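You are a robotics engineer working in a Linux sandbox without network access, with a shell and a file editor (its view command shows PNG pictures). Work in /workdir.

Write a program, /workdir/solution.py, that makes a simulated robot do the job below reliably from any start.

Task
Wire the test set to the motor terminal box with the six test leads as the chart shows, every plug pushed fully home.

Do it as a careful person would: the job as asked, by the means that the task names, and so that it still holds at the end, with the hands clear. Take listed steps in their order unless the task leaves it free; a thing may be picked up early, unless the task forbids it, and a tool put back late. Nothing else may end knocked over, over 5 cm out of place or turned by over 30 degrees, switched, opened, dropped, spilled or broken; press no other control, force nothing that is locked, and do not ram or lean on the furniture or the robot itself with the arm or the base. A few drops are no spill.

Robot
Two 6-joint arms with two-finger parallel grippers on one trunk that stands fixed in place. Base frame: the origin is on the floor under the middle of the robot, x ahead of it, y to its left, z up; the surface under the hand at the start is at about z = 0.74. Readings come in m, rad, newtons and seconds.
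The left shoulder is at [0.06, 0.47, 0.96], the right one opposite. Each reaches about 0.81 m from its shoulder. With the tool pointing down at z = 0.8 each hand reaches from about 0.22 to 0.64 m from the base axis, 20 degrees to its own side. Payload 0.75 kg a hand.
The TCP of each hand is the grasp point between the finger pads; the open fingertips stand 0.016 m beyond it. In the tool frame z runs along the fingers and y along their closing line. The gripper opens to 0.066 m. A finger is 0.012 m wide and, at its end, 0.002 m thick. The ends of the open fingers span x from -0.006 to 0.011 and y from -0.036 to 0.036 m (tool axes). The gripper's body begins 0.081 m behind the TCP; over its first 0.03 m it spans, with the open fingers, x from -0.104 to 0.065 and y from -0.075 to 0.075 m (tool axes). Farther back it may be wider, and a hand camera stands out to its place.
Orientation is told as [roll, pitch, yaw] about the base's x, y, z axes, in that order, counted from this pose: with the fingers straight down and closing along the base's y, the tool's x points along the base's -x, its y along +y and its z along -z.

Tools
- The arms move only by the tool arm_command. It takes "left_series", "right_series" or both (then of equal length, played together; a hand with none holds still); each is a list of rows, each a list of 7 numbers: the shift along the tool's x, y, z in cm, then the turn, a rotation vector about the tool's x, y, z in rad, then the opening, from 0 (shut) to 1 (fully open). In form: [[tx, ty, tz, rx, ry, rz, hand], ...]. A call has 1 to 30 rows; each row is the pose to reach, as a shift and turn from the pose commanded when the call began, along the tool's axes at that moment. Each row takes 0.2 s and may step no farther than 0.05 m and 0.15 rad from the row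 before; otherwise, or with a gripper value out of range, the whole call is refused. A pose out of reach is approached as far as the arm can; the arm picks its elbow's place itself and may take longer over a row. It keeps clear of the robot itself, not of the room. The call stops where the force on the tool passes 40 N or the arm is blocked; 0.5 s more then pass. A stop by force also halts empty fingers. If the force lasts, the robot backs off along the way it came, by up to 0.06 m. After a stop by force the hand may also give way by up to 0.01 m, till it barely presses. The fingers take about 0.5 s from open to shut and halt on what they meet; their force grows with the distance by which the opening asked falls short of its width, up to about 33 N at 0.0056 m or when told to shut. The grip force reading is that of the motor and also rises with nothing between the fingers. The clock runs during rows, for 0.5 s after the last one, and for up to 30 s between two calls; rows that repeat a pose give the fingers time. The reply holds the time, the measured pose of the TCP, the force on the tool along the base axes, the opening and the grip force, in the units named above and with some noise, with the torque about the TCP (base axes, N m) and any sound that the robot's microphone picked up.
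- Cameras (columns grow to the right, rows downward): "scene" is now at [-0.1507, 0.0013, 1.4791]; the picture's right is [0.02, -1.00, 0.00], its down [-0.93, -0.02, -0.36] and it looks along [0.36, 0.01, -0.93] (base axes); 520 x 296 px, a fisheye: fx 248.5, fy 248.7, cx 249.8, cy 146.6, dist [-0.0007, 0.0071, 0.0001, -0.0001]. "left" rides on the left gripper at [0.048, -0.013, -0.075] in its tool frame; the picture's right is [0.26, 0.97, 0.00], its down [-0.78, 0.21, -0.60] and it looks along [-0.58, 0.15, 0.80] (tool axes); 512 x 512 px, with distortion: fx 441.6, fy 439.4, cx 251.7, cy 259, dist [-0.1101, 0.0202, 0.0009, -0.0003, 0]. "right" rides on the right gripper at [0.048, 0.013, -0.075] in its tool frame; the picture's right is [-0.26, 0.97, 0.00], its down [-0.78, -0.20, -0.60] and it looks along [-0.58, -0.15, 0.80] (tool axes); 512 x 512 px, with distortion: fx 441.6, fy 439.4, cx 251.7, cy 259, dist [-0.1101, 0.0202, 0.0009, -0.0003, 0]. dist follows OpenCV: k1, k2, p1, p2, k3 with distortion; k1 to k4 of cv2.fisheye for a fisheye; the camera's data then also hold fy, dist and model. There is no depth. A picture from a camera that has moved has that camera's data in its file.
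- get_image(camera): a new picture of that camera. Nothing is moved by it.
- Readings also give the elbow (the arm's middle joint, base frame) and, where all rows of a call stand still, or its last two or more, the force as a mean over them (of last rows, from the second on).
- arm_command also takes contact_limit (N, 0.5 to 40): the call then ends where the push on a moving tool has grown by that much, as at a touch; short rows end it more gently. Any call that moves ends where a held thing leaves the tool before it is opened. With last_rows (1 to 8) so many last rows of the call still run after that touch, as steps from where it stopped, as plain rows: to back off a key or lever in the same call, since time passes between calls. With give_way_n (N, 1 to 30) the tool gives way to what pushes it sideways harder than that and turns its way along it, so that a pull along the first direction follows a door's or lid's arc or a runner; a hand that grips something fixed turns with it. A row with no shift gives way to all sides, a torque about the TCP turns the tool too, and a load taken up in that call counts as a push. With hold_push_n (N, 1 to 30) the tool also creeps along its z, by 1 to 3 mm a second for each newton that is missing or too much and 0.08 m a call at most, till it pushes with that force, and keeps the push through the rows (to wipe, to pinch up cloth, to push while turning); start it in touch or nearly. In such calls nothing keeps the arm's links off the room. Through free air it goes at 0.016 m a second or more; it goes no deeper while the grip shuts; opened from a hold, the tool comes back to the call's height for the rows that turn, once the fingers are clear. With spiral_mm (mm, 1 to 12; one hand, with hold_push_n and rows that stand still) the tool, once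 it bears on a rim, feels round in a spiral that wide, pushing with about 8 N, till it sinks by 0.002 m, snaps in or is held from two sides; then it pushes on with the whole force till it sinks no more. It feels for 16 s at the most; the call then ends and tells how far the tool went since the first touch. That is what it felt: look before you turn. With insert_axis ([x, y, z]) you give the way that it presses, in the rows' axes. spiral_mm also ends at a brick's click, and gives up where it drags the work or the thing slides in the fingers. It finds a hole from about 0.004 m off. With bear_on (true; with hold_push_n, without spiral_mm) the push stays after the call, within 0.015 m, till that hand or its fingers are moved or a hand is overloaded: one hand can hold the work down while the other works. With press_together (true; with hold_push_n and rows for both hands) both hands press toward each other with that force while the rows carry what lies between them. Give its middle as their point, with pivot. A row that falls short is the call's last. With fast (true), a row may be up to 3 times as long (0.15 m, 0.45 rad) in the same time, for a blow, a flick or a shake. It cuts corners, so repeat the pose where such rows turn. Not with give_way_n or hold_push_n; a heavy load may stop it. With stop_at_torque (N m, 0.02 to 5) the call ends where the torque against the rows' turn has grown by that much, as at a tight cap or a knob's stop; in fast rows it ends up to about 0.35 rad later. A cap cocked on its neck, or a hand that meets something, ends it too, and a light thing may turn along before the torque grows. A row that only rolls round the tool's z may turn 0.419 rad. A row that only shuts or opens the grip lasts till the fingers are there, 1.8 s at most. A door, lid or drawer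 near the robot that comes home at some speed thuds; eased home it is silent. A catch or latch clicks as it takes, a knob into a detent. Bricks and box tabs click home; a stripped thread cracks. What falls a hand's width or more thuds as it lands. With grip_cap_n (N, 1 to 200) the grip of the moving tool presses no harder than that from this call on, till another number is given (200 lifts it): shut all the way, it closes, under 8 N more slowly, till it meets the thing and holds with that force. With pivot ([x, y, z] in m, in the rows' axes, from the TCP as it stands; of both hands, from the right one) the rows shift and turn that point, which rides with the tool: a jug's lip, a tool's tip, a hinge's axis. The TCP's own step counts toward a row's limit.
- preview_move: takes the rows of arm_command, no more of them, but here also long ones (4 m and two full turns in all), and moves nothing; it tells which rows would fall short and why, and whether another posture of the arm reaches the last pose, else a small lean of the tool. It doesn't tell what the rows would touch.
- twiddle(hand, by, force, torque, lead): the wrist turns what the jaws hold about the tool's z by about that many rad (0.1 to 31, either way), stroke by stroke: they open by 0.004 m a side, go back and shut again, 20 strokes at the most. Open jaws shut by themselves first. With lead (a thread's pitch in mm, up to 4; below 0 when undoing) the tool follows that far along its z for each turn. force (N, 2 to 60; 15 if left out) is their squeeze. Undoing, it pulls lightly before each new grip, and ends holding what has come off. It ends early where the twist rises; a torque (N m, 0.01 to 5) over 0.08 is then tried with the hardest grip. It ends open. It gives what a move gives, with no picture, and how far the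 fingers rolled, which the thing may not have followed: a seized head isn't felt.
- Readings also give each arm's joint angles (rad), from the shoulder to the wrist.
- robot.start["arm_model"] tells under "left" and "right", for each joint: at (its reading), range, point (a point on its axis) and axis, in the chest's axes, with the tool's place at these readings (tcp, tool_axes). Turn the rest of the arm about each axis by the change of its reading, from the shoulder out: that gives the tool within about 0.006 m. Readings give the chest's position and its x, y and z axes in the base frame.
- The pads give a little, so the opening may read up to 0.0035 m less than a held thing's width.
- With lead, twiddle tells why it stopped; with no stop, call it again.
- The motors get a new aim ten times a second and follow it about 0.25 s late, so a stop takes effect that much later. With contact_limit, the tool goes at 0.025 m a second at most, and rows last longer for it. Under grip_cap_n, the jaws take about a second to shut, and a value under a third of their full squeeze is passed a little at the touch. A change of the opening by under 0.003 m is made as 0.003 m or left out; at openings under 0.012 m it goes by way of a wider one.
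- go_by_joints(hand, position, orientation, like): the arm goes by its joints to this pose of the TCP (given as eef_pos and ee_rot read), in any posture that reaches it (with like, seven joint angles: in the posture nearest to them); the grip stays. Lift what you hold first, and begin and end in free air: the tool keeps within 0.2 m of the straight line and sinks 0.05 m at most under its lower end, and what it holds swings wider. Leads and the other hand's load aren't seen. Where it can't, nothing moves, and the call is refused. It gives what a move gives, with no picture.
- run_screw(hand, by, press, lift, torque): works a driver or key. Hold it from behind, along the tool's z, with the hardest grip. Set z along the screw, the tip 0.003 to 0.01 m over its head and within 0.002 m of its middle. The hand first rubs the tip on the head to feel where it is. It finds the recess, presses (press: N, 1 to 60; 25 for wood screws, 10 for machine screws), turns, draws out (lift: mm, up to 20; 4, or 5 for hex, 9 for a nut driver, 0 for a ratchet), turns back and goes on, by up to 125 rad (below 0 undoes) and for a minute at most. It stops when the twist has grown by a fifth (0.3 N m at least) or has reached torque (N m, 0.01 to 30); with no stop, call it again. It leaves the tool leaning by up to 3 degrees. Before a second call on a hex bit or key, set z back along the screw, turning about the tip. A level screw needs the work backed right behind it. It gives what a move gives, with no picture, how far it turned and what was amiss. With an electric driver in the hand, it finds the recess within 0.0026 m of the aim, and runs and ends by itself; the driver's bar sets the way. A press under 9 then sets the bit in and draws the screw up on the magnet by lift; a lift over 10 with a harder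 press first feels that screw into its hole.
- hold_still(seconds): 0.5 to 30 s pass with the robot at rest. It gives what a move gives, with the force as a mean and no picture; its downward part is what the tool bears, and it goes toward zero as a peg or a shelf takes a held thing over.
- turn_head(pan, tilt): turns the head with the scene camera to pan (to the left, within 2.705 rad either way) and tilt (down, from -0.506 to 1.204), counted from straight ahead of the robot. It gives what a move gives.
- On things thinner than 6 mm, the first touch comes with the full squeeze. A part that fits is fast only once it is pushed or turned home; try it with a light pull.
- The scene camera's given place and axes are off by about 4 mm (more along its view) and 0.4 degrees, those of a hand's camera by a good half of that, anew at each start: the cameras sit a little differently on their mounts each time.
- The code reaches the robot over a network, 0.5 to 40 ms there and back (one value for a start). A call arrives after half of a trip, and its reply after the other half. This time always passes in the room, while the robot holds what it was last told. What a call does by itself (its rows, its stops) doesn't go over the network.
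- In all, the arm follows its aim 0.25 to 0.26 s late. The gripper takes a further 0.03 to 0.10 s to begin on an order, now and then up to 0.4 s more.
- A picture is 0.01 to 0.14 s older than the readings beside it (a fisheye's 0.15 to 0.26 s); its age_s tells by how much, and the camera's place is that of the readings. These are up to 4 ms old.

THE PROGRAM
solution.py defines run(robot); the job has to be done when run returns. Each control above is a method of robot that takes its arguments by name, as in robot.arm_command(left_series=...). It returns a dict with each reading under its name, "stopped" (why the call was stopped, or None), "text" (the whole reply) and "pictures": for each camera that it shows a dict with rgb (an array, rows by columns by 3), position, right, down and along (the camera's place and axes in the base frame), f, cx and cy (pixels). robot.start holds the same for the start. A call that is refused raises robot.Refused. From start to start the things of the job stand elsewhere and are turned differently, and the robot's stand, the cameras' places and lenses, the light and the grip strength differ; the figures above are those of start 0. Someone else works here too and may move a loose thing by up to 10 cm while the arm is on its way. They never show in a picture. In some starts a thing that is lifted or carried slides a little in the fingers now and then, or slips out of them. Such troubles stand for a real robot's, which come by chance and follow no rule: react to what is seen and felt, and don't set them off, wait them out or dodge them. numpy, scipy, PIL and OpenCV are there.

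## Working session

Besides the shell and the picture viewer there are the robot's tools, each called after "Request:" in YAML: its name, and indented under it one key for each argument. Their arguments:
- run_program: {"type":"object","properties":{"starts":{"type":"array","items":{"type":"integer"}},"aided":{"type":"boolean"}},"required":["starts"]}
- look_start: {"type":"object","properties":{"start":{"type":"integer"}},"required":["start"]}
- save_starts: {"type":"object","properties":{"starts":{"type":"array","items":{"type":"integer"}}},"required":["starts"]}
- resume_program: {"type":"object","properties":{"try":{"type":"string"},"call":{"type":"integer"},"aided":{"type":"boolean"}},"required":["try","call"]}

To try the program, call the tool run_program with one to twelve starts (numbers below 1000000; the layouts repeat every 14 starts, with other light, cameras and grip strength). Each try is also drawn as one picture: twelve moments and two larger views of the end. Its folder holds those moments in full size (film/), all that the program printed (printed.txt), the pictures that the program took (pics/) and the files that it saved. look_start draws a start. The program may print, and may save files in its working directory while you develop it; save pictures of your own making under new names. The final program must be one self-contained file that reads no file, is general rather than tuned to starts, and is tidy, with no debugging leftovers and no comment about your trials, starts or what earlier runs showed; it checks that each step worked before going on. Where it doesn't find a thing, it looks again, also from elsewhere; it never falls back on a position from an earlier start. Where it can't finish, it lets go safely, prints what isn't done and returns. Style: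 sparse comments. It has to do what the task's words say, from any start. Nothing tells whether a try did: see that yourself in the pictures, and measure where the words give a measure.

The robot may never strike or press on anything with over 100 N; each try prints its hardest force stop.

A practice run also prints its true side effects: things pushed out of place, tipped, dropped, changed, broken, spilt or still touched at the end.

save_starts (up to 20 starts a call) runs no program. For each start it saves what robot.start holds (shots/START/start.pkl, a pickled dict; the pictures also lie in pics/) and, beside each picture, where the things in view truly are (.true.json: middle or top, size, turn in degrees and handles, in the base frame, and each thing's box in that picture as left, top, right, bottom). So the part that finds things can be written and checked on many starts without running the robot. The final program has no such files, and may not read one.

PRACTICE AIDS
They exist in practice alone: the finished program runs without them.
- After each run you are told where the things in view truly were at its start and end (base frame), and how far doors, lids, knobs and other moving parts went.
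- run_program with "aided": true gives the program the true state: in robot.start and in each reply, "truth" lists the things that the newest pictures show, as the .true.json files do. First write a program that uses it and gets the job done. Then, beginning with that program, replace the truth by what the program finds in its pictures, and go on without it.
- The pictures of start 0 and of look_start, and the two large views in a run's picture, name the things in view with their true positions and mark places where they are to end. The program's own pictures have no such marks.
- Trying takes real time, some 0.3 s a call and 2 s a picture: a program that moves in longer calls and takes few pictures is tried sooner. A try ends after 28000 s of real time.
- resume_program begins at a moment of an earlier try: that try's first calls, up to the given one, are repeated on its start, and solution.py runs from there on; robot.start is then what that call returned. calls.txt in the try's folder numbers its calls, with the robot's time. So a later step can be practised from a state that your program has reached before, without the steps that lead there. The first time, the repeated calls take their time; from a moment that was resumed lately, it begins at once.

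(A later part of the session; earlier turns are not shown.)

Request:
run_program:
  starts: [284,270,200,298,312,326,287,286,289,293,280,283]

```text
start 284: the program ran to its end; ended at 1365 s after 1198 calls; force stops 0; side effects: none; picture: runs/033_start284/film.png
truly, at the start (base frame, m): blue test lead middle [0.374, 0.438, 0.743]; blue plug middle [0.503, 0.495, 0.746], turned -80.0 degrees; blue plug middle [0.515, 0.427, 0.746], turned -80.0 degrees; white test lead middle [0.459, 0.386, 0.743]; white plug middle [0.584, 0.433, 0.746], turned -125.0 degrees; white plug middle [0.546, 0.377, 0.746], turned -125.0 degrees; red test lead middle [0.351, 0.292, 0.743]; red plug middle [0.484, 0.243, 0.746], turned -124.0 degrees; red plug middle [0.446, 0.187, 0.746], turned -124.0 degrees; black test lead middle [0.328, -0.047, 0.743]; black plug middle [0.426, 0.049, 0.746], turned -59.0 degrees; black plug middle [0.46, -0.01, 0.746], turned -59.0 degrees; yellow test lead middle [0.271, -0.146, 0.743]; yellow plug middle [0.364, -0.04, 0.746], turned -55.0 degrees; yellow plug middle [0.403, -0.095, 0.746], turned -55.0 degrees; green test lead middle [0.257, -0.272, 0.743]
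truly, at the end (base frame, m): blue test lead middle [0.417, 0.101, 0.775]; blue plug middle [0.526, -0.054, 0.795], turned -90.0 degrees; white test lead middle [0.435, 0.02, 0.783]; white plug middle [0.527, -0.13, 0.795], turned -159.0 degrees; red test lead middle [0.418, 0.173, 0.771]; red plug middle [0.527, 0.022, 0.795], turned -91.0 degrees; black test lead middle [0.411, 0.023, 0.766]; black plug middle [0.527, 0.14, 0.795], turned -90.0 degrees; black plug middle [0.527, -0.092, 0.795], turned -90.0 degrees; yellow test lead middle [0.408, 0.18, 0.765]; yellow plug middle [0.527, 0.06, 0.795], turned -90.0 degrees; green test lead middle [0.408, 0.099, 0.768]; green plug middle [0.526, -0.016, 0.795], turned -90.0 degrees

start 270: the program ran to its end; ended at 1414 s after 1268 calls; force stops 0; side effects: none; picture: runs/033_start270/film.png
truly, at the start (base frame, m): blue test lead middle [0.374, 0.438, 0.743]; blue plug middle [0.503, 0.495, 0.746], turned -80.0 degrees; blue plug middle [0.515, 0.427, 0.746], turned -80.0 degrees; white test lead middle [0.459, 0.386, 0.743]; white plug middle [0.584, 0.433, 0.746], turned -125.0 degrees; white plug middle [0.546, 0.377, 0.746], turned -125.0 degrees; red test lead middle [0.351, 0.292, 0.743]; red plug middle [0.484, 0.243, 0.746], turned -124.0 degrees; red plug middle [0.446, 0.187, 0.746], turned -124.0 degrees; black test lead middle [0.328, -0.047, 0.743]; black plug middle [0.426, 0.049, 0.746], turned -59.0 degrees; black plug middle [0.46, -0.01, 0.746], turned -59.0 degrees; yellow test lead middle [0.271, -0.146, 0.743]; yellow plug middle [0.364, -0.04, 0.746], turned -55.0 degrees; yellow plug middle [0.403, -0.095, 0.746], turned -55.0 degrees; green test lead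 middle [0.257, -0.272, 0.743]
truly, at the end (base frame, m): blue test lead middle [0.417, 0.099, 0.774]; blue plug middle [0.527, -0.054, 0.795], turned -90.0 degrees; white test lead middle [0.448, 0.01, 0.792]; white plug middle [0.527, -0.13, 0.795], turned 91.0 degrees; red test lead middle [0.429, 0.178, 0.772]; red plug middle [0.527, 0.022, 0.795], turned -90.0 degrees; black test lead middle [0.41, 0.029, 0.764]; black plug middle [0.527, 0.14, 0.795], turned -90.0 degrees; black plug middle [0.527, -0.092, 0.795], turned -90.0 degrees; yellow test lead middle [0.407, 0.189, 0.764]; yellow plug middle [0.527, 0.06, 0.795], turned -90.0 degrees; green test lead middle [0.411, 0.095, 0.766]; green plug middle [0.527, -0.016, 0.795], turned -90.0 degrees

start 200: the program ran to its end; ended at 1341 s after 1177 calls; force stops 0; side effects: none; picture: runs/033_start200/film.png
truly, at the start (base frame, m): blue test lead middle [0.374, 0.438, 0.743]; blue plug middle [0.503, 0.495, 0.746], turned -80.0 degrees; blue plug middle [0.515, 0.427, 0.746], turned -80.0 degrees; white test lead middle [0.459, 0.386, 0.743]; white plug middle [0.584, 0.433, 0.746], turned -125.0 degrees; white plug middle [0.546, 0.377, 0.746], turned -125.0 degrees; red test lead middle [0.351, 0.292, 0.743]; red plug middle [0.484, 0.243, 0.746], turned -124.0 degrees; red plug middle [0.446, 0.187, 0.746], turned -124.0 degrees; black test lead middle [0.328, -0.047, 0.743]; black plug middle [0.426, 0.049, 0.746], turned -59.0 degrees; black plug middle [0.46, -0.01, 0.746], turned -59.0 degrees; yellow test lead middle [0.271, -0.146, 0.743]; yellow plug middle [0.364, -0.04, 0.746], turned -55.0 degrees; yellow plug middle [0.403, -0.095, 0.746], turned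 -55.0 degrees; green test lead middle [0.257, -0.272, 0.743]
truly, at the end (base frame, m): blue test lead middle [0.418, 0.098, 0.773]; blue plug middle [0.527, -0.054, 0.795], turned -89.0 degrees; white test lead middle [0.474, 0.03, 0.795]; red test lead middle [0.419, 0.175, 0.769]; red plug middle [0.527, 0.022, 0.795], turned -90.0 degrees; black test lead middle [0.41, 0.029, 0.764]; black plug middle [0.526, -0.092, 0.795], turned -90.0 degrees; yellow test lead middle [0.405, 0.18, 0.763]; yellow plug middle [0.527, 0.06, 0.795], turned -90.0 degrees; green test lead middle [0.409, 0.098, 0.767]; green plug middle [0.527, -0.016, 0.795], turned -90.0 degrees

start 298: the program ran to its end; ended at 2212 s after 1966 calls; force stops 3, the hardest at 40 N; side effects: none; picture: runs/033_start298/film.png
truly, at the start (base frame, m): blue test lead middle [0.374, 0.438, 0.743]; blue plug middle [0.503, 0.495, 0.746], turned -80.0 degrees; blue plug middle [0.515, 0.427, 0.746], turned -80.0 degrees; white test lead middle [0.459, 0.386, 0.743]; white plug middle [0.584, 0.433, 0.746], turned -125.0 degrees; white plug middle [0.546, 0.377, 0.746], turned -125.0 degrees; red test lead middle [0.351, 0.292, 0.743]; red plug middle [0.484, 0.243, 0.746], turned -124.0 degrees; red plug middle [0.446, 0.187, 0.746], turned -124.0 degrees; black test lead middle [0.328, -0.047, 0.743]; black plug middle [0.426, 0.049, 0.746], turned -59.0 degrees; black plug middle [0.46, -0.01, 0.746], turned -59.0 degrees; yellow test lead middle [0.271, -0.146, 0.743]; yellow plug middle [0.364, -0.04, 0.746], turned -55.0 degrees; yellow plug middle [0.403, -0.095, 0.746], turned -55.0 degrees; green test lead middle [0.257, -0.272, 0.743]
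truly, at the end (base frame, m): blue test lead middle [0.417, 0.099, 0.773]; blue plug middle [0.525, -0.054, 0.795], turned -90.0 degrees; white test lead middle [0.499, -0.007, 0.795]; white plug middle [0.527, -0.13, 0.795], turned 91.0 degrees; red test lead middle [0.419, 0.178, 0.768]; red plug middle [0.527, 0.022, 0.795], turned -90.0 degrees; black test lead middle [0.447, 0.02, 0.77]; black plug middle [0.527, 0.14, 0.795], turned -91.0 degrees; black plug middle [0.527, -0.092, 0.795], turned -90.0 degrees; yellow test lead middle [0.406, 0.183, 0.763]; yellow plug middle [0.527, 0.06, 0.795], turned -90.0 degrees; green test lead middle [0.408, 0.099, 0.766]; green plug middle [0.527, -0.016, 0.795], turned -90.0 degrees
Not done: the blue lead is not fully home at both ends.

start 312: the program ran to its end; ended at 1528 s after 1304 calls; force stops 0; side effects: none; picture: runs/033_start312/film.png
truly, at the start (base frame, m): blue test lead middle [0.374, 0.438, 0.743]; blue plug middle [0.503, 0.495, 0.746], turned -80.0 degrees; blue plug middle [0.515, 0.427, 0.746], turned -80.0 degrees; white test lead middle [0.459, 0.386, 0.743]; white plug middle [0.584, 0.433, 0.746], turned -125.0 degrees; white plug middle [0.546, 0.377, 0.746], turned -125.0 degrees; red test lead middle [0.351, 0.292, 0.743]; red plug middle [0.484, 0.243, 0.746], turned -124.0 degrees; red plug middle [0.446, 0.187, 0.746], turned -124.0 degrees; black test lead middle [0.328, -0.047, 0.743]; black plug middle [0.426, 0.049, 0.746], turned -59.0 degrees; black plug middle [0.46, -0.01, 0.746], turned -59.0 degrees; yellow test lead middle [0.271, -0.146, 0.743]; yellow plug middle [0.364, -0.04, 0.746], turned -55.0 degrees; yellow plug middle [0.403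, -0.095, 0.746], turned -55.0 degrees; green test lead middle [0.257, -0.272, 0.743]
truly, at the end (base frame, m): blue test lead middle [0.417, 0.1, 0.775]; blue plug middle [0.527, -0.054, 0.795], turned -90.0 degrees; white test lead middle [0.441, 0.029, 0.781]; red test lead middle [0.418, 0.174, 0.77]; red plug middle [0.527, 0.022, 0.795], turned -91.0 degrees; black test lead middle [0.411, 0.027, 0.763]; black plug middle [0.527, -0.092, 0.795], turned -90.0 degrees; yellow test lead middle [0.407, 0.182, 0.764]; yellow plug middle [0.527, 0.06, 0.795], turned -90.0 degrees; green test lead middle [0.409, 0.099, 0.767]; green plug middle [0.527, -0.016, 0.795], turned -90.0 degrees

start 326: the program ran to its end; ended at 1193 s after 1074 calls; force stops 0; side effects: none; picture: runs/033_start326/film.png
truly, at the start (base frame, m): blue test lead middle [0.374, 0.438, 0.743]; blue plug middle [0.503, 0.495, 0.746], turned -80.0 degrees; blue plug middle [0.515, 0.427, 0.746], turned -80.0 degrees; white test lead middle [0.459, 0.386, 0.743]; white plug middle [0.584, 0.433, 0.746], turned -125.0 degrees; white plug middle [0.546, 0.377, 0.746], turned -125.0 degrees; red test lead middle [0.351, 0.292, 0.743]; red plug middle [0.484, 0.243, 0.746], turned -124.0 degrees; red plug middle [0.446, 0.187, 0.746], turned -124.0 degrees; black test lead middle [0.328, -0.047, 0.743]; black plug middle [0.426, 0.049, 0.746], turned -59.0 degrees; black plug middle [0.46, -0.01, 0.746], turned -59.0 degrees; yellow test lead middle [0.271, -0.146, 0.743]; yellow plug middle [0.364, -0.04, 0.746], turned -55.0 degrees; yellow plug middle [0.403, -0.095, 0.746], turned -55.0 degrees; green test lead middle [0.257, -0.272, 0.743]
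truly, at the end (base frame, m): blue test lead middle [0.417, 0.1, 0.774]; blue plug middle [0.527, -0.054, 0.795], turned -91.0 degrees; white test lead middle [0.439, 0.034, 0.781]; white plug middle [0.527, -0.13, 0.795], turned -90.0 degrees; red test lead middle [0.419, 0.173, 0.77]; red plug middle [0.527, 0.022, 0.795], turned -90.0 degrees; black test lead middle [0.411, 0.029, 0.764]; black plug middle [0.527, 0.14, 0.795], turned -90.0 degrees; black plug middle [0.527, -0.092, 0.795], turned -90.0 degrees; yellow test lead middle [0.409, 0.181, 0.764]; yellow plug middle [0.527, 0.06, 0.795], turned -90.0 degrees; green test lead middle [0.409, 0.1, 0.767]; green plug middle [0.527, -0.016, 0.795], turned -91.0 degrees

start 287: the program ran to its end; ended at 1452 s after 1285 calls; force stops 0; side effects: none; picture: runs/033_start287/film.png
truly, at the start (base frame, m): blue test lead middle [0.437, 0.295, 0.744]; blue plug middle [0.56, 0.351, 0.746], turned -71.0 degrees; blue plug middle [0.582, 0.286, 0.746], turned -71.0 degrees; white test lead middle [0.379, 0.271, 0.743]; white plug middle [0.512, 0.239, 0.746], turned -118.0 degrees; white plug middle [0.48, 0.178, 0.746], turned -118.0 degrees; red test lead middle [0.352, -0.011, 0.742]; red plug middle [0.464, 0.046, 0.746], turned -60.0 degrees; red plug middle [0.498, -0.013, 0.746], turned -60.0 degrees; black test lead middle [0.285, -0.136, 0.745]; black plug middle [0.408, -0.075, 0.746], turned -78.0 degrees; black plug middle [0.422, -0.141, 0.746], turned -79.0 degrees; yellow test lead middle [0.275, -0.196, 0.743]; yellow plug middle [0.411, -0.23, 0.746], turned -113.0 degrees; yellow plug middle [0.38, -0.292, 0.746], turned -119.0 degrees; green test lead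 middle [0.446, -0.43, 0.743]
truly, at the end (base frame, m): blue test lead middle [0.419, -0.045, 0.772]; blue plug middle [0.527, 0.104, 0.795], turned -90.0 degrees; blue plug middle [0.527, -0.204, 0.795], turned -90.0 degrees; white test lead middle [0.425, -0.125, 0.771]; white plug middle [0.527, 0.028, 0.795], turned -90.0 degrees; red test lead middle [0.421, 0.032, 0.766]; black test lead middle [0.41, -0.123, 0.764]; black plug middle [0.527, -0.01, 0.795], turned -90.0 degrees; yellow test lead middle [0.404, 0.025, 0.765]; yellow plug middle [0.527, -0.09, 0.795], turned -90.0 degrees; green test lead middle [0.408, -0.049, 0.769]; green plug middle [0.527, 0.066, 0.795], turned -90.0 degrees; green plug middle [0.527, -0.166, 0.795], turned -90.0 degrees

start 286: the program ran to its end; ended at 1279 s after 1170 calls; force stops 0; side effects: none; picture: runs/033_start286/film.png
truly, at the start (base frame, m): blue test lead middle [0.345, 0.373, 0.743]; blue plug middle [0.486, 0.377, 0.746], turned -102.0 degrees; blue plug middle [0.471, 0.311, 0.746], turned -102.0 degrees; white test lead middle [0.329, 0.166, 0.743]; white plug middle [0.435, 0.25, 0.746], turned -64.0 degrees; white plug middle [0.465, 0.189, 0.746], turned -65.0 degrees; red test lead middle [0.357, 0.066, 0.743]; red plug middle [0.48, 0.137, 0.746], turned -75.0 degrees; red plug middle [0.498, 0.071, 0.746], turned -74.0 degrees; black test lead middle [0.302, 0.036, 0.744]; black plug middle [0.436, 0.008, 0.747], turned -110.0 degrees; black plug middle [0.406, -0.053, 0.746], turned -117.0 degrees; yellow test lead middle [0.294, -0.282, 0.743]; yellow plug middle [0.379, -0.169, 0.746], turned -51.0 degrees; yellow plug middle [0.422, -0.222, 0.746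], turned -51.0 degrees; green test lead middle [0.402, -0.343, 0.743]
truly, at the end (base frame, m): blue test lead middle [0.418, -0.004, 0.771]; white test lead middle [0.425, -0.076, 0.77]; white plug middle [0.527, 0.078, 0.795], turned -90.0 degrees; white plug middle [0.527, -0.23, 0.795], turned -90.0 degrees; red test lead middle [0.42, 0.079, 0.766]; red plug middle [0.527, -0.078, 0.795], turned -90.0 degrees; black test lead middle [0.439, -0.08, 0.778]; black plug middle [0.527, 0.04, 0.795], turned 90.0 degrees; black plug middle [0.527, -0.192, 0.795], turned -64.0 degrees; yellow test lead middle [0.404, 0.078, 0.766]; yellow plug middle [0.527, -0.04, 0.795], turned -90.0 degrees; green test lead middle [0.41, -0.004, 0.765]; green plug middle [0.527, 0.116, 0.795], turned -90.0 degrees; green plug middle [0.527, -0.116, 0.795], turned -90.0 degrees

start 289: the program ran to its end; ended at 1546 s after 1368 calls; force stops 0; side effects: none; picture: runs/033_start289/film.png
truly, at the start (base frame, m): blue test lead middle [0.296, 0.216, 0.743]; blue plug middle [0.401, 0.298, 0.746], turned -73.0 degrees; blue plug middle [0.445, 0.234, 0.747], turned -67.0 degrees; white test lead middle [0.347, 0.195, 0.744]; white plug middle [0.48, 0.162, 0.746], turned -120.0 degrees; white plug middle [0.448, 0.102, 0.746], turned -117.0 degrees; red test lead middle [0.387, 0.039, 0.743]; red plug middle [0.515, -0.02, 0.746], turned -129.0 degrees; red plug middle [0.473, -0.073, 0.746], turned -129.0 degrees; black test lead middle [0.279, -0.092, 0.744]; black plug middle [0.411, -0.13, 0.746], turned -120.0 degrees; black plug middle [0.376, -0.189, 0.746], turned -120.0 degrees; yellow test lead middle [0.327, -0.153, 0.743]; yellow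 plug middle [0.464, -0.189, 0.746], turned -118.0 degrees; yellow plug middle [0.431, -0.249, 0.746], turned -118.0 degrees; green test lead middle [0.364, -0.313, 0.743]
truly, at the end (base frame, m): blue test lead middle [0.445, -0.1, 0.789]; blue plug middle [0.526, 0.054, 0.795], turned -90.0 degrees; white test lead middle [0.432, -0.185, 0.773]; white plug middle [0.527, -0.022, 0.795], turned -90.0 degrees; white plug middle [0.527, -0.33, 0.795], turned -90.0 degrees; red test lead middle [0.419, -0.029, 0.773]; red plug middle [0.527, -0.178, 0.795], turned -90.0 degrees; black test lead middle [0.415, -0.176, 0.766]; black plug middle [0.527, -0.06, 0.795], turned -90.0 degrees; yellow test lead middle [0.448, -0.037, 0.773]; yellow plug middle [0.527, 0.092, 0.795], turned 90.0 degrees; yellow plug middle [0.527, -0.14, 0.795], turned 90.0 degrees; green test lead middle [0.433, -0.122, 0.778]; green plug middle [0.526, 0.016, 0.795], turned -89.0 degrees; green plug middle [0.527, -0.216, 0.795], turned -90.0 degrees

start 293: the program ran to its end; ended at 1387 s after 1240 calls; force stops 1, the hardest at 40 N; side effects: none; picture: runs/033_start293/film.png
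truly, at the start (base frame, m): blue test lead middle [0.362, 0.439, 0.743]; blue plug middle [0.493, 0.491, 0.746], turned -82.0 degrees; blue plug middle [0.502, 0.423, 0.746], turned -82.0 degrees; white test lead middle [0.372, 0.287, 0.747]; white plug middle [0.499, 0.332, 0.746], turned -83.0 degrees; white plug middle [0.508, 0.265, 0.746], turned -83.0 degrees; red test lead middle [0.29, 0.233, 0.743]; red plug middle [0.431, 0.242, 0.746], turned -100.0 degrees; red plug middle [0.419, 0.175, 0.746], turned -100.0 degrees; black test lead middle [0.277, -0.015, 0.744]; black plug middle [0.38, 0.073, 0.746], turned -63.0 degrees; black plug middle [0.411, 0.014, 0.746], turned -66.0 degrees; yellow test lead middle [0.278, -0.07, 0.744]; yellow plug middle [0.417, -0.053, 0.746], turned -93.0 degrees; yellow plug middle [0.411, -0.12, 0.746], turned -104.0 degrees; green test lead middle [0.359, -0.13, 0.743]
truly, at the end (base frame, m): blue test lead middle [0.417, 0.1, 0.773]; blue plug middle [0.527, -0.054, 0.795], turned -90.0 degrees; white test lead middle [0.423, 0.026, 0.777]; red test lead middle [0.42, 0.177, 0.769]; red plug middle [0.527, 0.022, 0.795], turned -90.0 degrees; black test lead middle [0.419, 0.049, 0.764]; black plug middle [0.527, -0.092, 0.795], turned -90.0 degrees; yellow test lead middle [0.43, 0.157, 0.766]; yellow plug middle [0.527, 0.06, 0.795], turned 90.0 degrees; green test lead middle [0.409, 0.098, 0.766]; green plug middle [0.527, -0.016, 0.795], turned -90.0 degrees

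start 280: the program ran to its end; ended at 1465 s after 1310 calls; force stops 0; side effects: none; picture: runs/033_start280/film.png
truly, at the start (base frame, m): blue test lead middle [0.419, 0.464, 0.743]; blue plug middle [0.55, 0.411, 0.746], turned -126.0 degrees; blue plug middle [0.51, 0.356, 0.746], turned -126.0 degrees; white test lead middle [0.389, 0.308, 0.743]; white plug middle [0.515, 0.254, 0.746], turned -128.0 degrees; white plug middle [0.474, 0.2, 0.746], turned -127.0 degrees; red test lead middle [0.358, 0.106, 0.743]; red plug middle [0.474, 0.025, 0.746], turned -111.0 degrees; black test lead middle [0.294, -0.044, 0.743]; black plug middle [0.43, -0.025, 0.746], turned -96.0 degrees; black plug middle [0.423, -0.092, 0.746], turned -96.0 degrees; yellow test lead middle [0.36, -0.27, 0.743]; yellow plug middle [0.468, -0.179, 0.746], turned -64.0 degrees; yellow plug middle [0.498, -0.24, 0.746], turned -64.0 degrees; green test lead middle [0.387, -0.379, 0.743]; green plug middle [0.503, -0.306, 0.746], turned -72.0 degrees
truly, at the end (base frame, m): blue test lead middle [0.418, 0.002, 0.776]; white test lead middle [0.424, -0.073, 0.773]; white plug middle [0.527, 0.078, 0.795], turned -90.0 degrees; red test lead middle [0.42, 0.077, 0.767]; red plug middle [0.527, -0.078, 0.795], turned -90.0 degrees; black test lead middle [0.41, -0.074, 0.763]; black plug middle [0.527, -0.192, 0.795], turned -90.0 degrees; yellow test lead middle [0.404, 0.078, 0.766]; yellow plug middle [0.527, -0.04, 0.795], turned -90.0 degrees; green test lead middle [0.41, -0.01, 0.768]; green plug middle [0.527, 0.116, 0.795], turned -90.0 degrees; green plug middle [0.527, -0.116, 0.795], turned -90.0 degrees

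start 283: the program ran to its end; ended at 1328 s after 1200 calls; force stops 0; side effects: none; picture: runs/033_start283/film.png
truly, at the start (base frame, m): blue test lead middle [0.412, 0.282, 0.743]; blue plug middle [0.548, 0.32, 0.746], turned -89.0 degrees; blue plug middle [0.55, 0.252, 0.746], turned -89.0 degrees; white test lead middle [0.347, 0.123, 0.743]; white plug middle [0.457, 0.199, 0.746], turned -73.0 degrees; white plug middle [0.484, 0.137, 0.746], turned -71.0 degrees; red test lead middle [0.342, 0.082, 0.744]; red plug middle [0.483, 0.093, 0.747], turned -93.0 degrees; red plug middle [0.471, 0.027, 0.746], turned -100.0 degrees; black test lead middle [0.311, -0.066, 0.743]; black plug middle [0.442, -0.104, 0.746], turned -120.0 degrees; black plug middle [0.408, -0.163, 0.746], turned -121.0 degrees; yellow test lead middle [0.361, -0.151, 0.743]; yellow plug middle [0.497, -0.19, 0.746], turned -120.0 degrees; yellow plug middle [0.463, -0.249, 0.746], turned -120.0 degrees; green test lead middle [0.298, -0.445, 0.743]
truly, at the end (base frame, m): blue test lead middle [0.419, -0.049, 0.769]; blue plug middle [0.527, 0.104, 0.795], turned -90.0 degrees; blue plug middle [0.527, -0.204, 0.795], turned -90.0 degrees; white test lead middle [0.426, -0.121, 0.77]; white plug middle [0.527, 0.028, 0.795], turned -90.0 degrees; red test lead middle [0.42, 0.026, 0.764]; black test lead middle [0.414, -0.109, 0.762]; black plug middle [0.527, -0.01, 0.795], turned -90.0 degrees; yellow test lead middle [0.44, -0.004, 0.781]; yellow plug middle [0.526, 0.142, 0.795], turned -90.0 degrees; yellow plug middle [0.527, -0.09, 0.795], turned -90.0 degrees; green test lead middle [0.409, -0.049, 0.767]; green plug middle [0.527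, 0.066, 0.795], turned -90.0 degrees; green plug middle [0.527, -0.166, 0.795], turned -90.0 degrees
```

```bash
cd /workdir; python dev/ov.py 033 298 289 293 312; grep -h "==\|!!" runs/033_start298/log.txt | grep -v "== check" | sed -n '18,90p'
```

```text
289 : yelR whiL whiL blaR REDl =16.6 REDr =17.7 greR BLAr =16.3 BLAr =17.3 c17.4 whiL [487 PULL yel] YELr =17.2 yelR <562 yellow plug is not where it was> yelR yelR yelR YELl =16.5 c16.5 greR whiL WHIl =16.1 WHIr =17.9 c17.2 c17.1 GREr =17.4 [1015 PULL gre] <1023 fingers did not close on green plug alone> GREr <1045 another cable came up with green plug> GREr ~15.4 =16.0 c17.2 c16.8 bluR BLUl =16.5 BLUr =17.4 c16.4 c16.5 c15.9/16.2/15.9 c16.4 c14.4/17.6/16.6 c17.2 c16.5 c17.1 c17.4 c17.2 c17.6 c16.9 HOME12

293 : yelR greR BLAl =17.4 BLAr =17.2 whiL <250 left hand met something> whiL yelR YELr =17.7 YELl STOP@447 ~13.3 =17.6 c17.3 [483 PULL whi] whiL REDl =17.8 REDl =18.1 c17.2 c17.2 whiL [685 PULL gre] greR GREr =17.2 GREl =17.5 c17.2 c17.3 whiL WHIl =16.3 WHIr =18.1 c17.2 c17.2 bluL BLUl =16.0 bluL BLUr =17.9 c17.1 c17. c16./16.1/16. c17.2 c16.5 c17.3 c17.1 c17.8 c17. c17.6 c17.4 c16.9 HOME12

298 : yelR BLAl <106 black plug sits askew in fingers> BLAl =17.9 BLAr =17.5 yelR YELr =17.8 YELl =16.9 c17.2 REDl =17.0 REDl =17.6 c17.3 c17.1 greR GREr =17.9 GREl STOP@683 ~16.4 =16.1 c17.3 c17.2 whiL whiL whiL WHIl =16.7 whiL WHIr <976 right hand met something> WHIr ~5.6 <1111 fingers did not close on seated white plug> c17.1 c17.1 c <1135 white plug is not in its socket> whiR <1143 white plug cannot be taken that way> whiR <1153 white plug cannot be taken that way> whiR STOP@1176 STOP@1177 <1177 right hand met something> whiR <1219 right hand met something> WHIr <1246 white plug cannot be taken that way> whiR WHIr =17.5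 bluL BLUl =16.6 BLUl ~14.4 STOP@1589 STOP@1591 STOP@1593 STOP@1595 STOP@1597 ~13.8 STOP@1614 STOP@1616 STOP@1618 STOP@1620 STOP@1622 ~13.3 STOP@1639 STOP@1641 STOP@1643 STOP@1645 STOP@1647 ~14.5 c17. c16./16./16.1 c16.8 c15.5/15.8/15.7 c16.6 c17. c17.4 c17.5 c18.3 c15.2/14.4/14.6 STOP@1708 STOP@1710 ~17.1 =16.6 c17.2 c16.2/18./16.8 HOME11 c17. c15.9/16./16. c16.7 c15.6/15.8/15.7 c16.5 c17.1 c17.4 c17.4 c18.8 c15.4/15./15. STOP@1800 STOP@1802 =16.5 c17.3 c16./18.7/16.8 HOME11 c17. c16./16./16. c16.8 c15.6/15.7/15.7 c16.6 c17.1 c17.3 c17.5 c19.1 c15.3/14.8/14.9 STOP@1873 STOP@1875 =16.2 c17.1 c16.1/18.8/16.6 HOME11 c17.1 c16./16./16.1 c16.7 c15.7/15.8/15.7 c16.5 c17.1 c17.3 c17.3 c19.4 c15.8/15.1/15.2 STOP@1946 STOP@1948 =16.7 c17.2 c16.2/15.4/16.8 HOME11

312 : BLAl =16.6 BLAr =17.2 yelR YELr =17.8 YELl =16.8 c17.3 REDl =17.3 REDl =16.4 c17.3 greR GREr =17.6 GREl =17.6 c17.2 whiL whiL WHIl <712 white plug sits askew in fingers> whiL WHIl =24.5 whiL whiR <888 fingers did not close on white plug alone> whiL WHIr =15.9 c15.9/16.1/16. c17.2 bluL bluL bluL bluL BLUl =17.3 BLUl =17.0 c15.9/16.1/16. c16.8 c17.1 c17. c16.7 c17.3 c17.2 c17.6 c17.7 c17. c17.4 c16.5 HOME12

[460] == direct red left [0.485 0.25 ] -2 (0, 0)
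[511] == seated red (0, 0) True 0.01765
[528] == lay green right [ 0.365 -0.188] 23 to [0.33   0.0339] 20 0.2386
[568] == direct green right [ 0.395 -0.246] -22 (1, 2)
[618] == seated green (1, 2) True 0.01786
[623] == direct green left [0.3294 0.0377] 38 (0, 3)
[687] == seated green (0, 3) False 0.01638
[698] == seated green (0, 3) True 0.01611
[713] == lay white left [0.583 0.439] -31 to [0.41  0.454] 0 0.1614
[748] == lay white left [0.5422 0.3879] -27 to [0.45   0.1559] 0 1.413
[790] == lay white left [0.4162 0.4559] 5 to [0.39   0.3083] 20 0.2579
[849] == direct white left [0.396 0.33 ] -32 (0, 4)
[900] == seated white (0, 4) True 0.01672
[909] == lay white left [0.468 0.148] -14 to [ 0.35 -0.05] -40 0.4415
[947] == direct white right [ 0.3817 -0.0415] -37 (1, 5)
[976] !! setback the right hand met something
[994] == direct white right [ 0.4156 -0.0144] -22 (1, 5)
[1104] == seated white (1, 5) False 0.005597
[1111] !! setback the fingers did not close on the seated white plug
[1135] !! setback the white plug is not in its socket
[1141] == lay white right [ 0.5249 -0.1103] -30 to [ 0.35   -0.1103] -40 0.2934
[1143] !! setback the white plug cannot be taken that way
[1151] == lay white right [ 0.5249 -0.1123] -30 to [ 0.37   -0.1123] -40 0.3304
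[1153] !! setback the white plug cannot be taken that way
[1161] == lay white right [ 0.5249 -0.1123] -30 to [ 0.37   -0.1123] -40 0.3304
[1177] !! setback the right hand met something
[1195] == lay white right [ 0.5003 -0.0856] -5 to [ 0.35   -0.0856] -40 0.2916
[1219] !! setback the right hand met something
[1236] == direct white right [ 0.4749 -0.0319] 8 (1, 5)
[1246] !! setback the white plug cannot be taken that way
[1277] == lay white right [ 0.486 -0.038] 29 to [ 0.35  -0.038] -40 0.3261
[1318] == direct white right [ 0.3557 -0.0349] -44 (1, 5)
[1371] == seated white (1, 5) True 0.01752
[1380] == lay blue left [0.497 0.445] 22 to [0.45  0.238] 20 0.89
[1417] == direct blue left [0.499 0.493] 30 (0, 2)
[1466] == seated blue (0, 2) True 0.01661
[1471] == direct blue left [0.4492 0.2387] 7 (1, 3)
[1576] == seated blue (1, 3) False 0.01438
[1601] == seated blue (1, 3) False 0.0138
[1626] == seated blue (1, 3) False 0.01327
[1651] == seated blue (1, 3) False 0.01449
[1714] == seated blue (1, 3) False 0.01713
[1733] == seated blue (1, 3) True 0.01662
[1744] == home 11
[1806] == seated blue (1, 3) True 0.01646
[1817] == home 11
[1879] == seated blue (1, 3) True 0.01624
[1890] == home 11
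[1952] == seated blue (1, 3) True 0.01667
[1963] == home 11
[1966] == time 5280 {'arm_command': 4335, 'turn_head': 1, 'get_image': 458}
```

View /workdir/runs/033_start298/film.png

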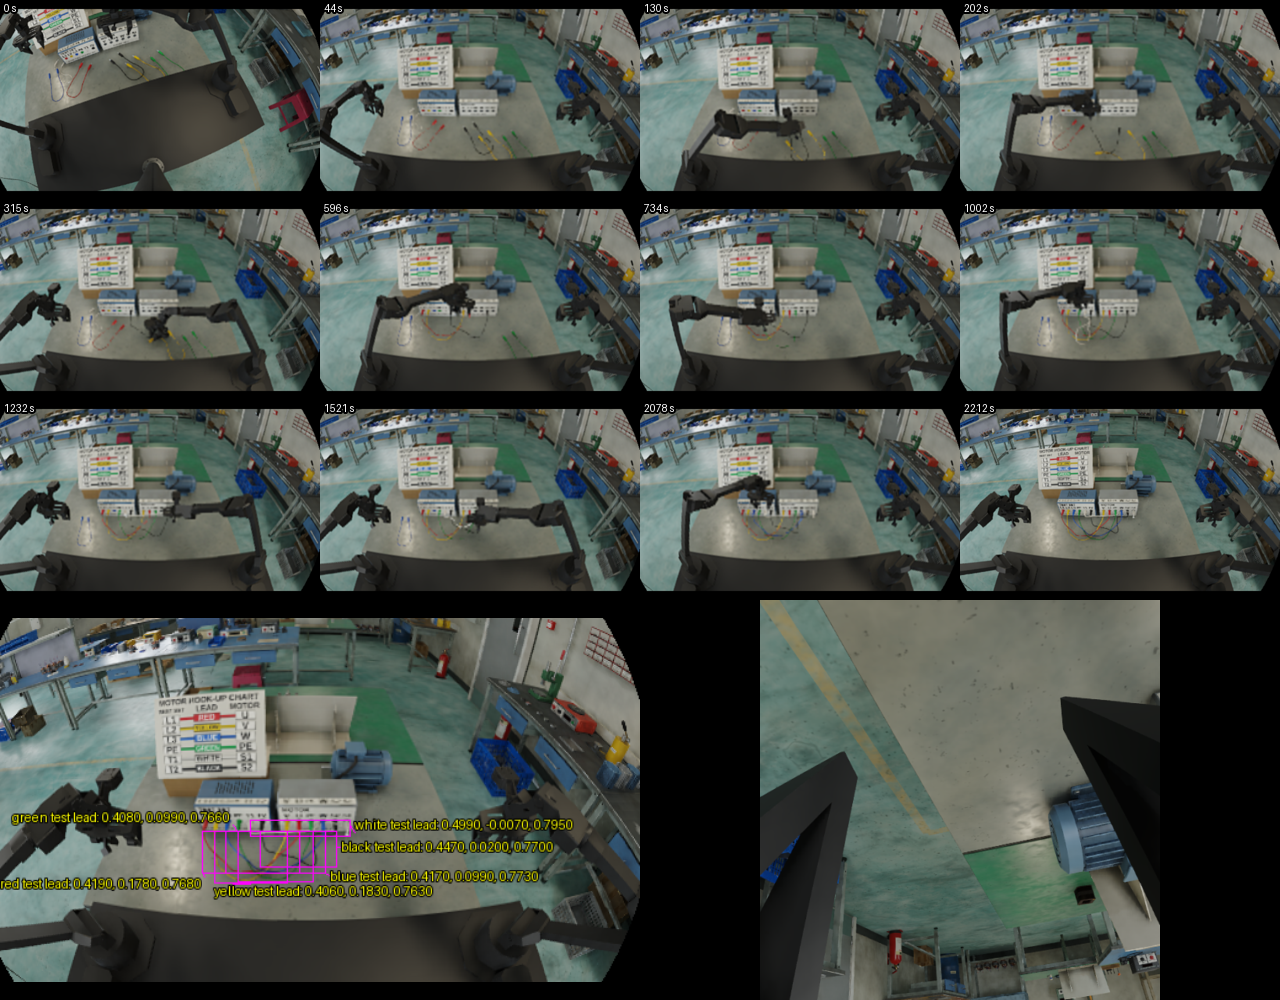

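```bash
cd /workdir; ls; ls src; wc -l src/*; ls runs | tail -15
```

```text
dev
pics
runs
shots
solution.py
src
start0
a_head.py
b_fit.py
c_panel.py
c_read.py
d_arm.py
e_plug.py
f_room.py
g_job.py
   175 src/a_head.py
   104 src/b_fit.py
   174 src/c_panel.py
   102 src/c_read.py
   232 src/d_arm.py
   313 src/e_plug.py
   106 src/f_room.py
   783 src/g_job.py
  1989 total
032_start276
032_start277
032_start284
033_start200
033_start270
033_start280
033_start283
033_start284
033_start286
033_start287
033_start289
033_start293
033_start298
033_start312
033_start326
```

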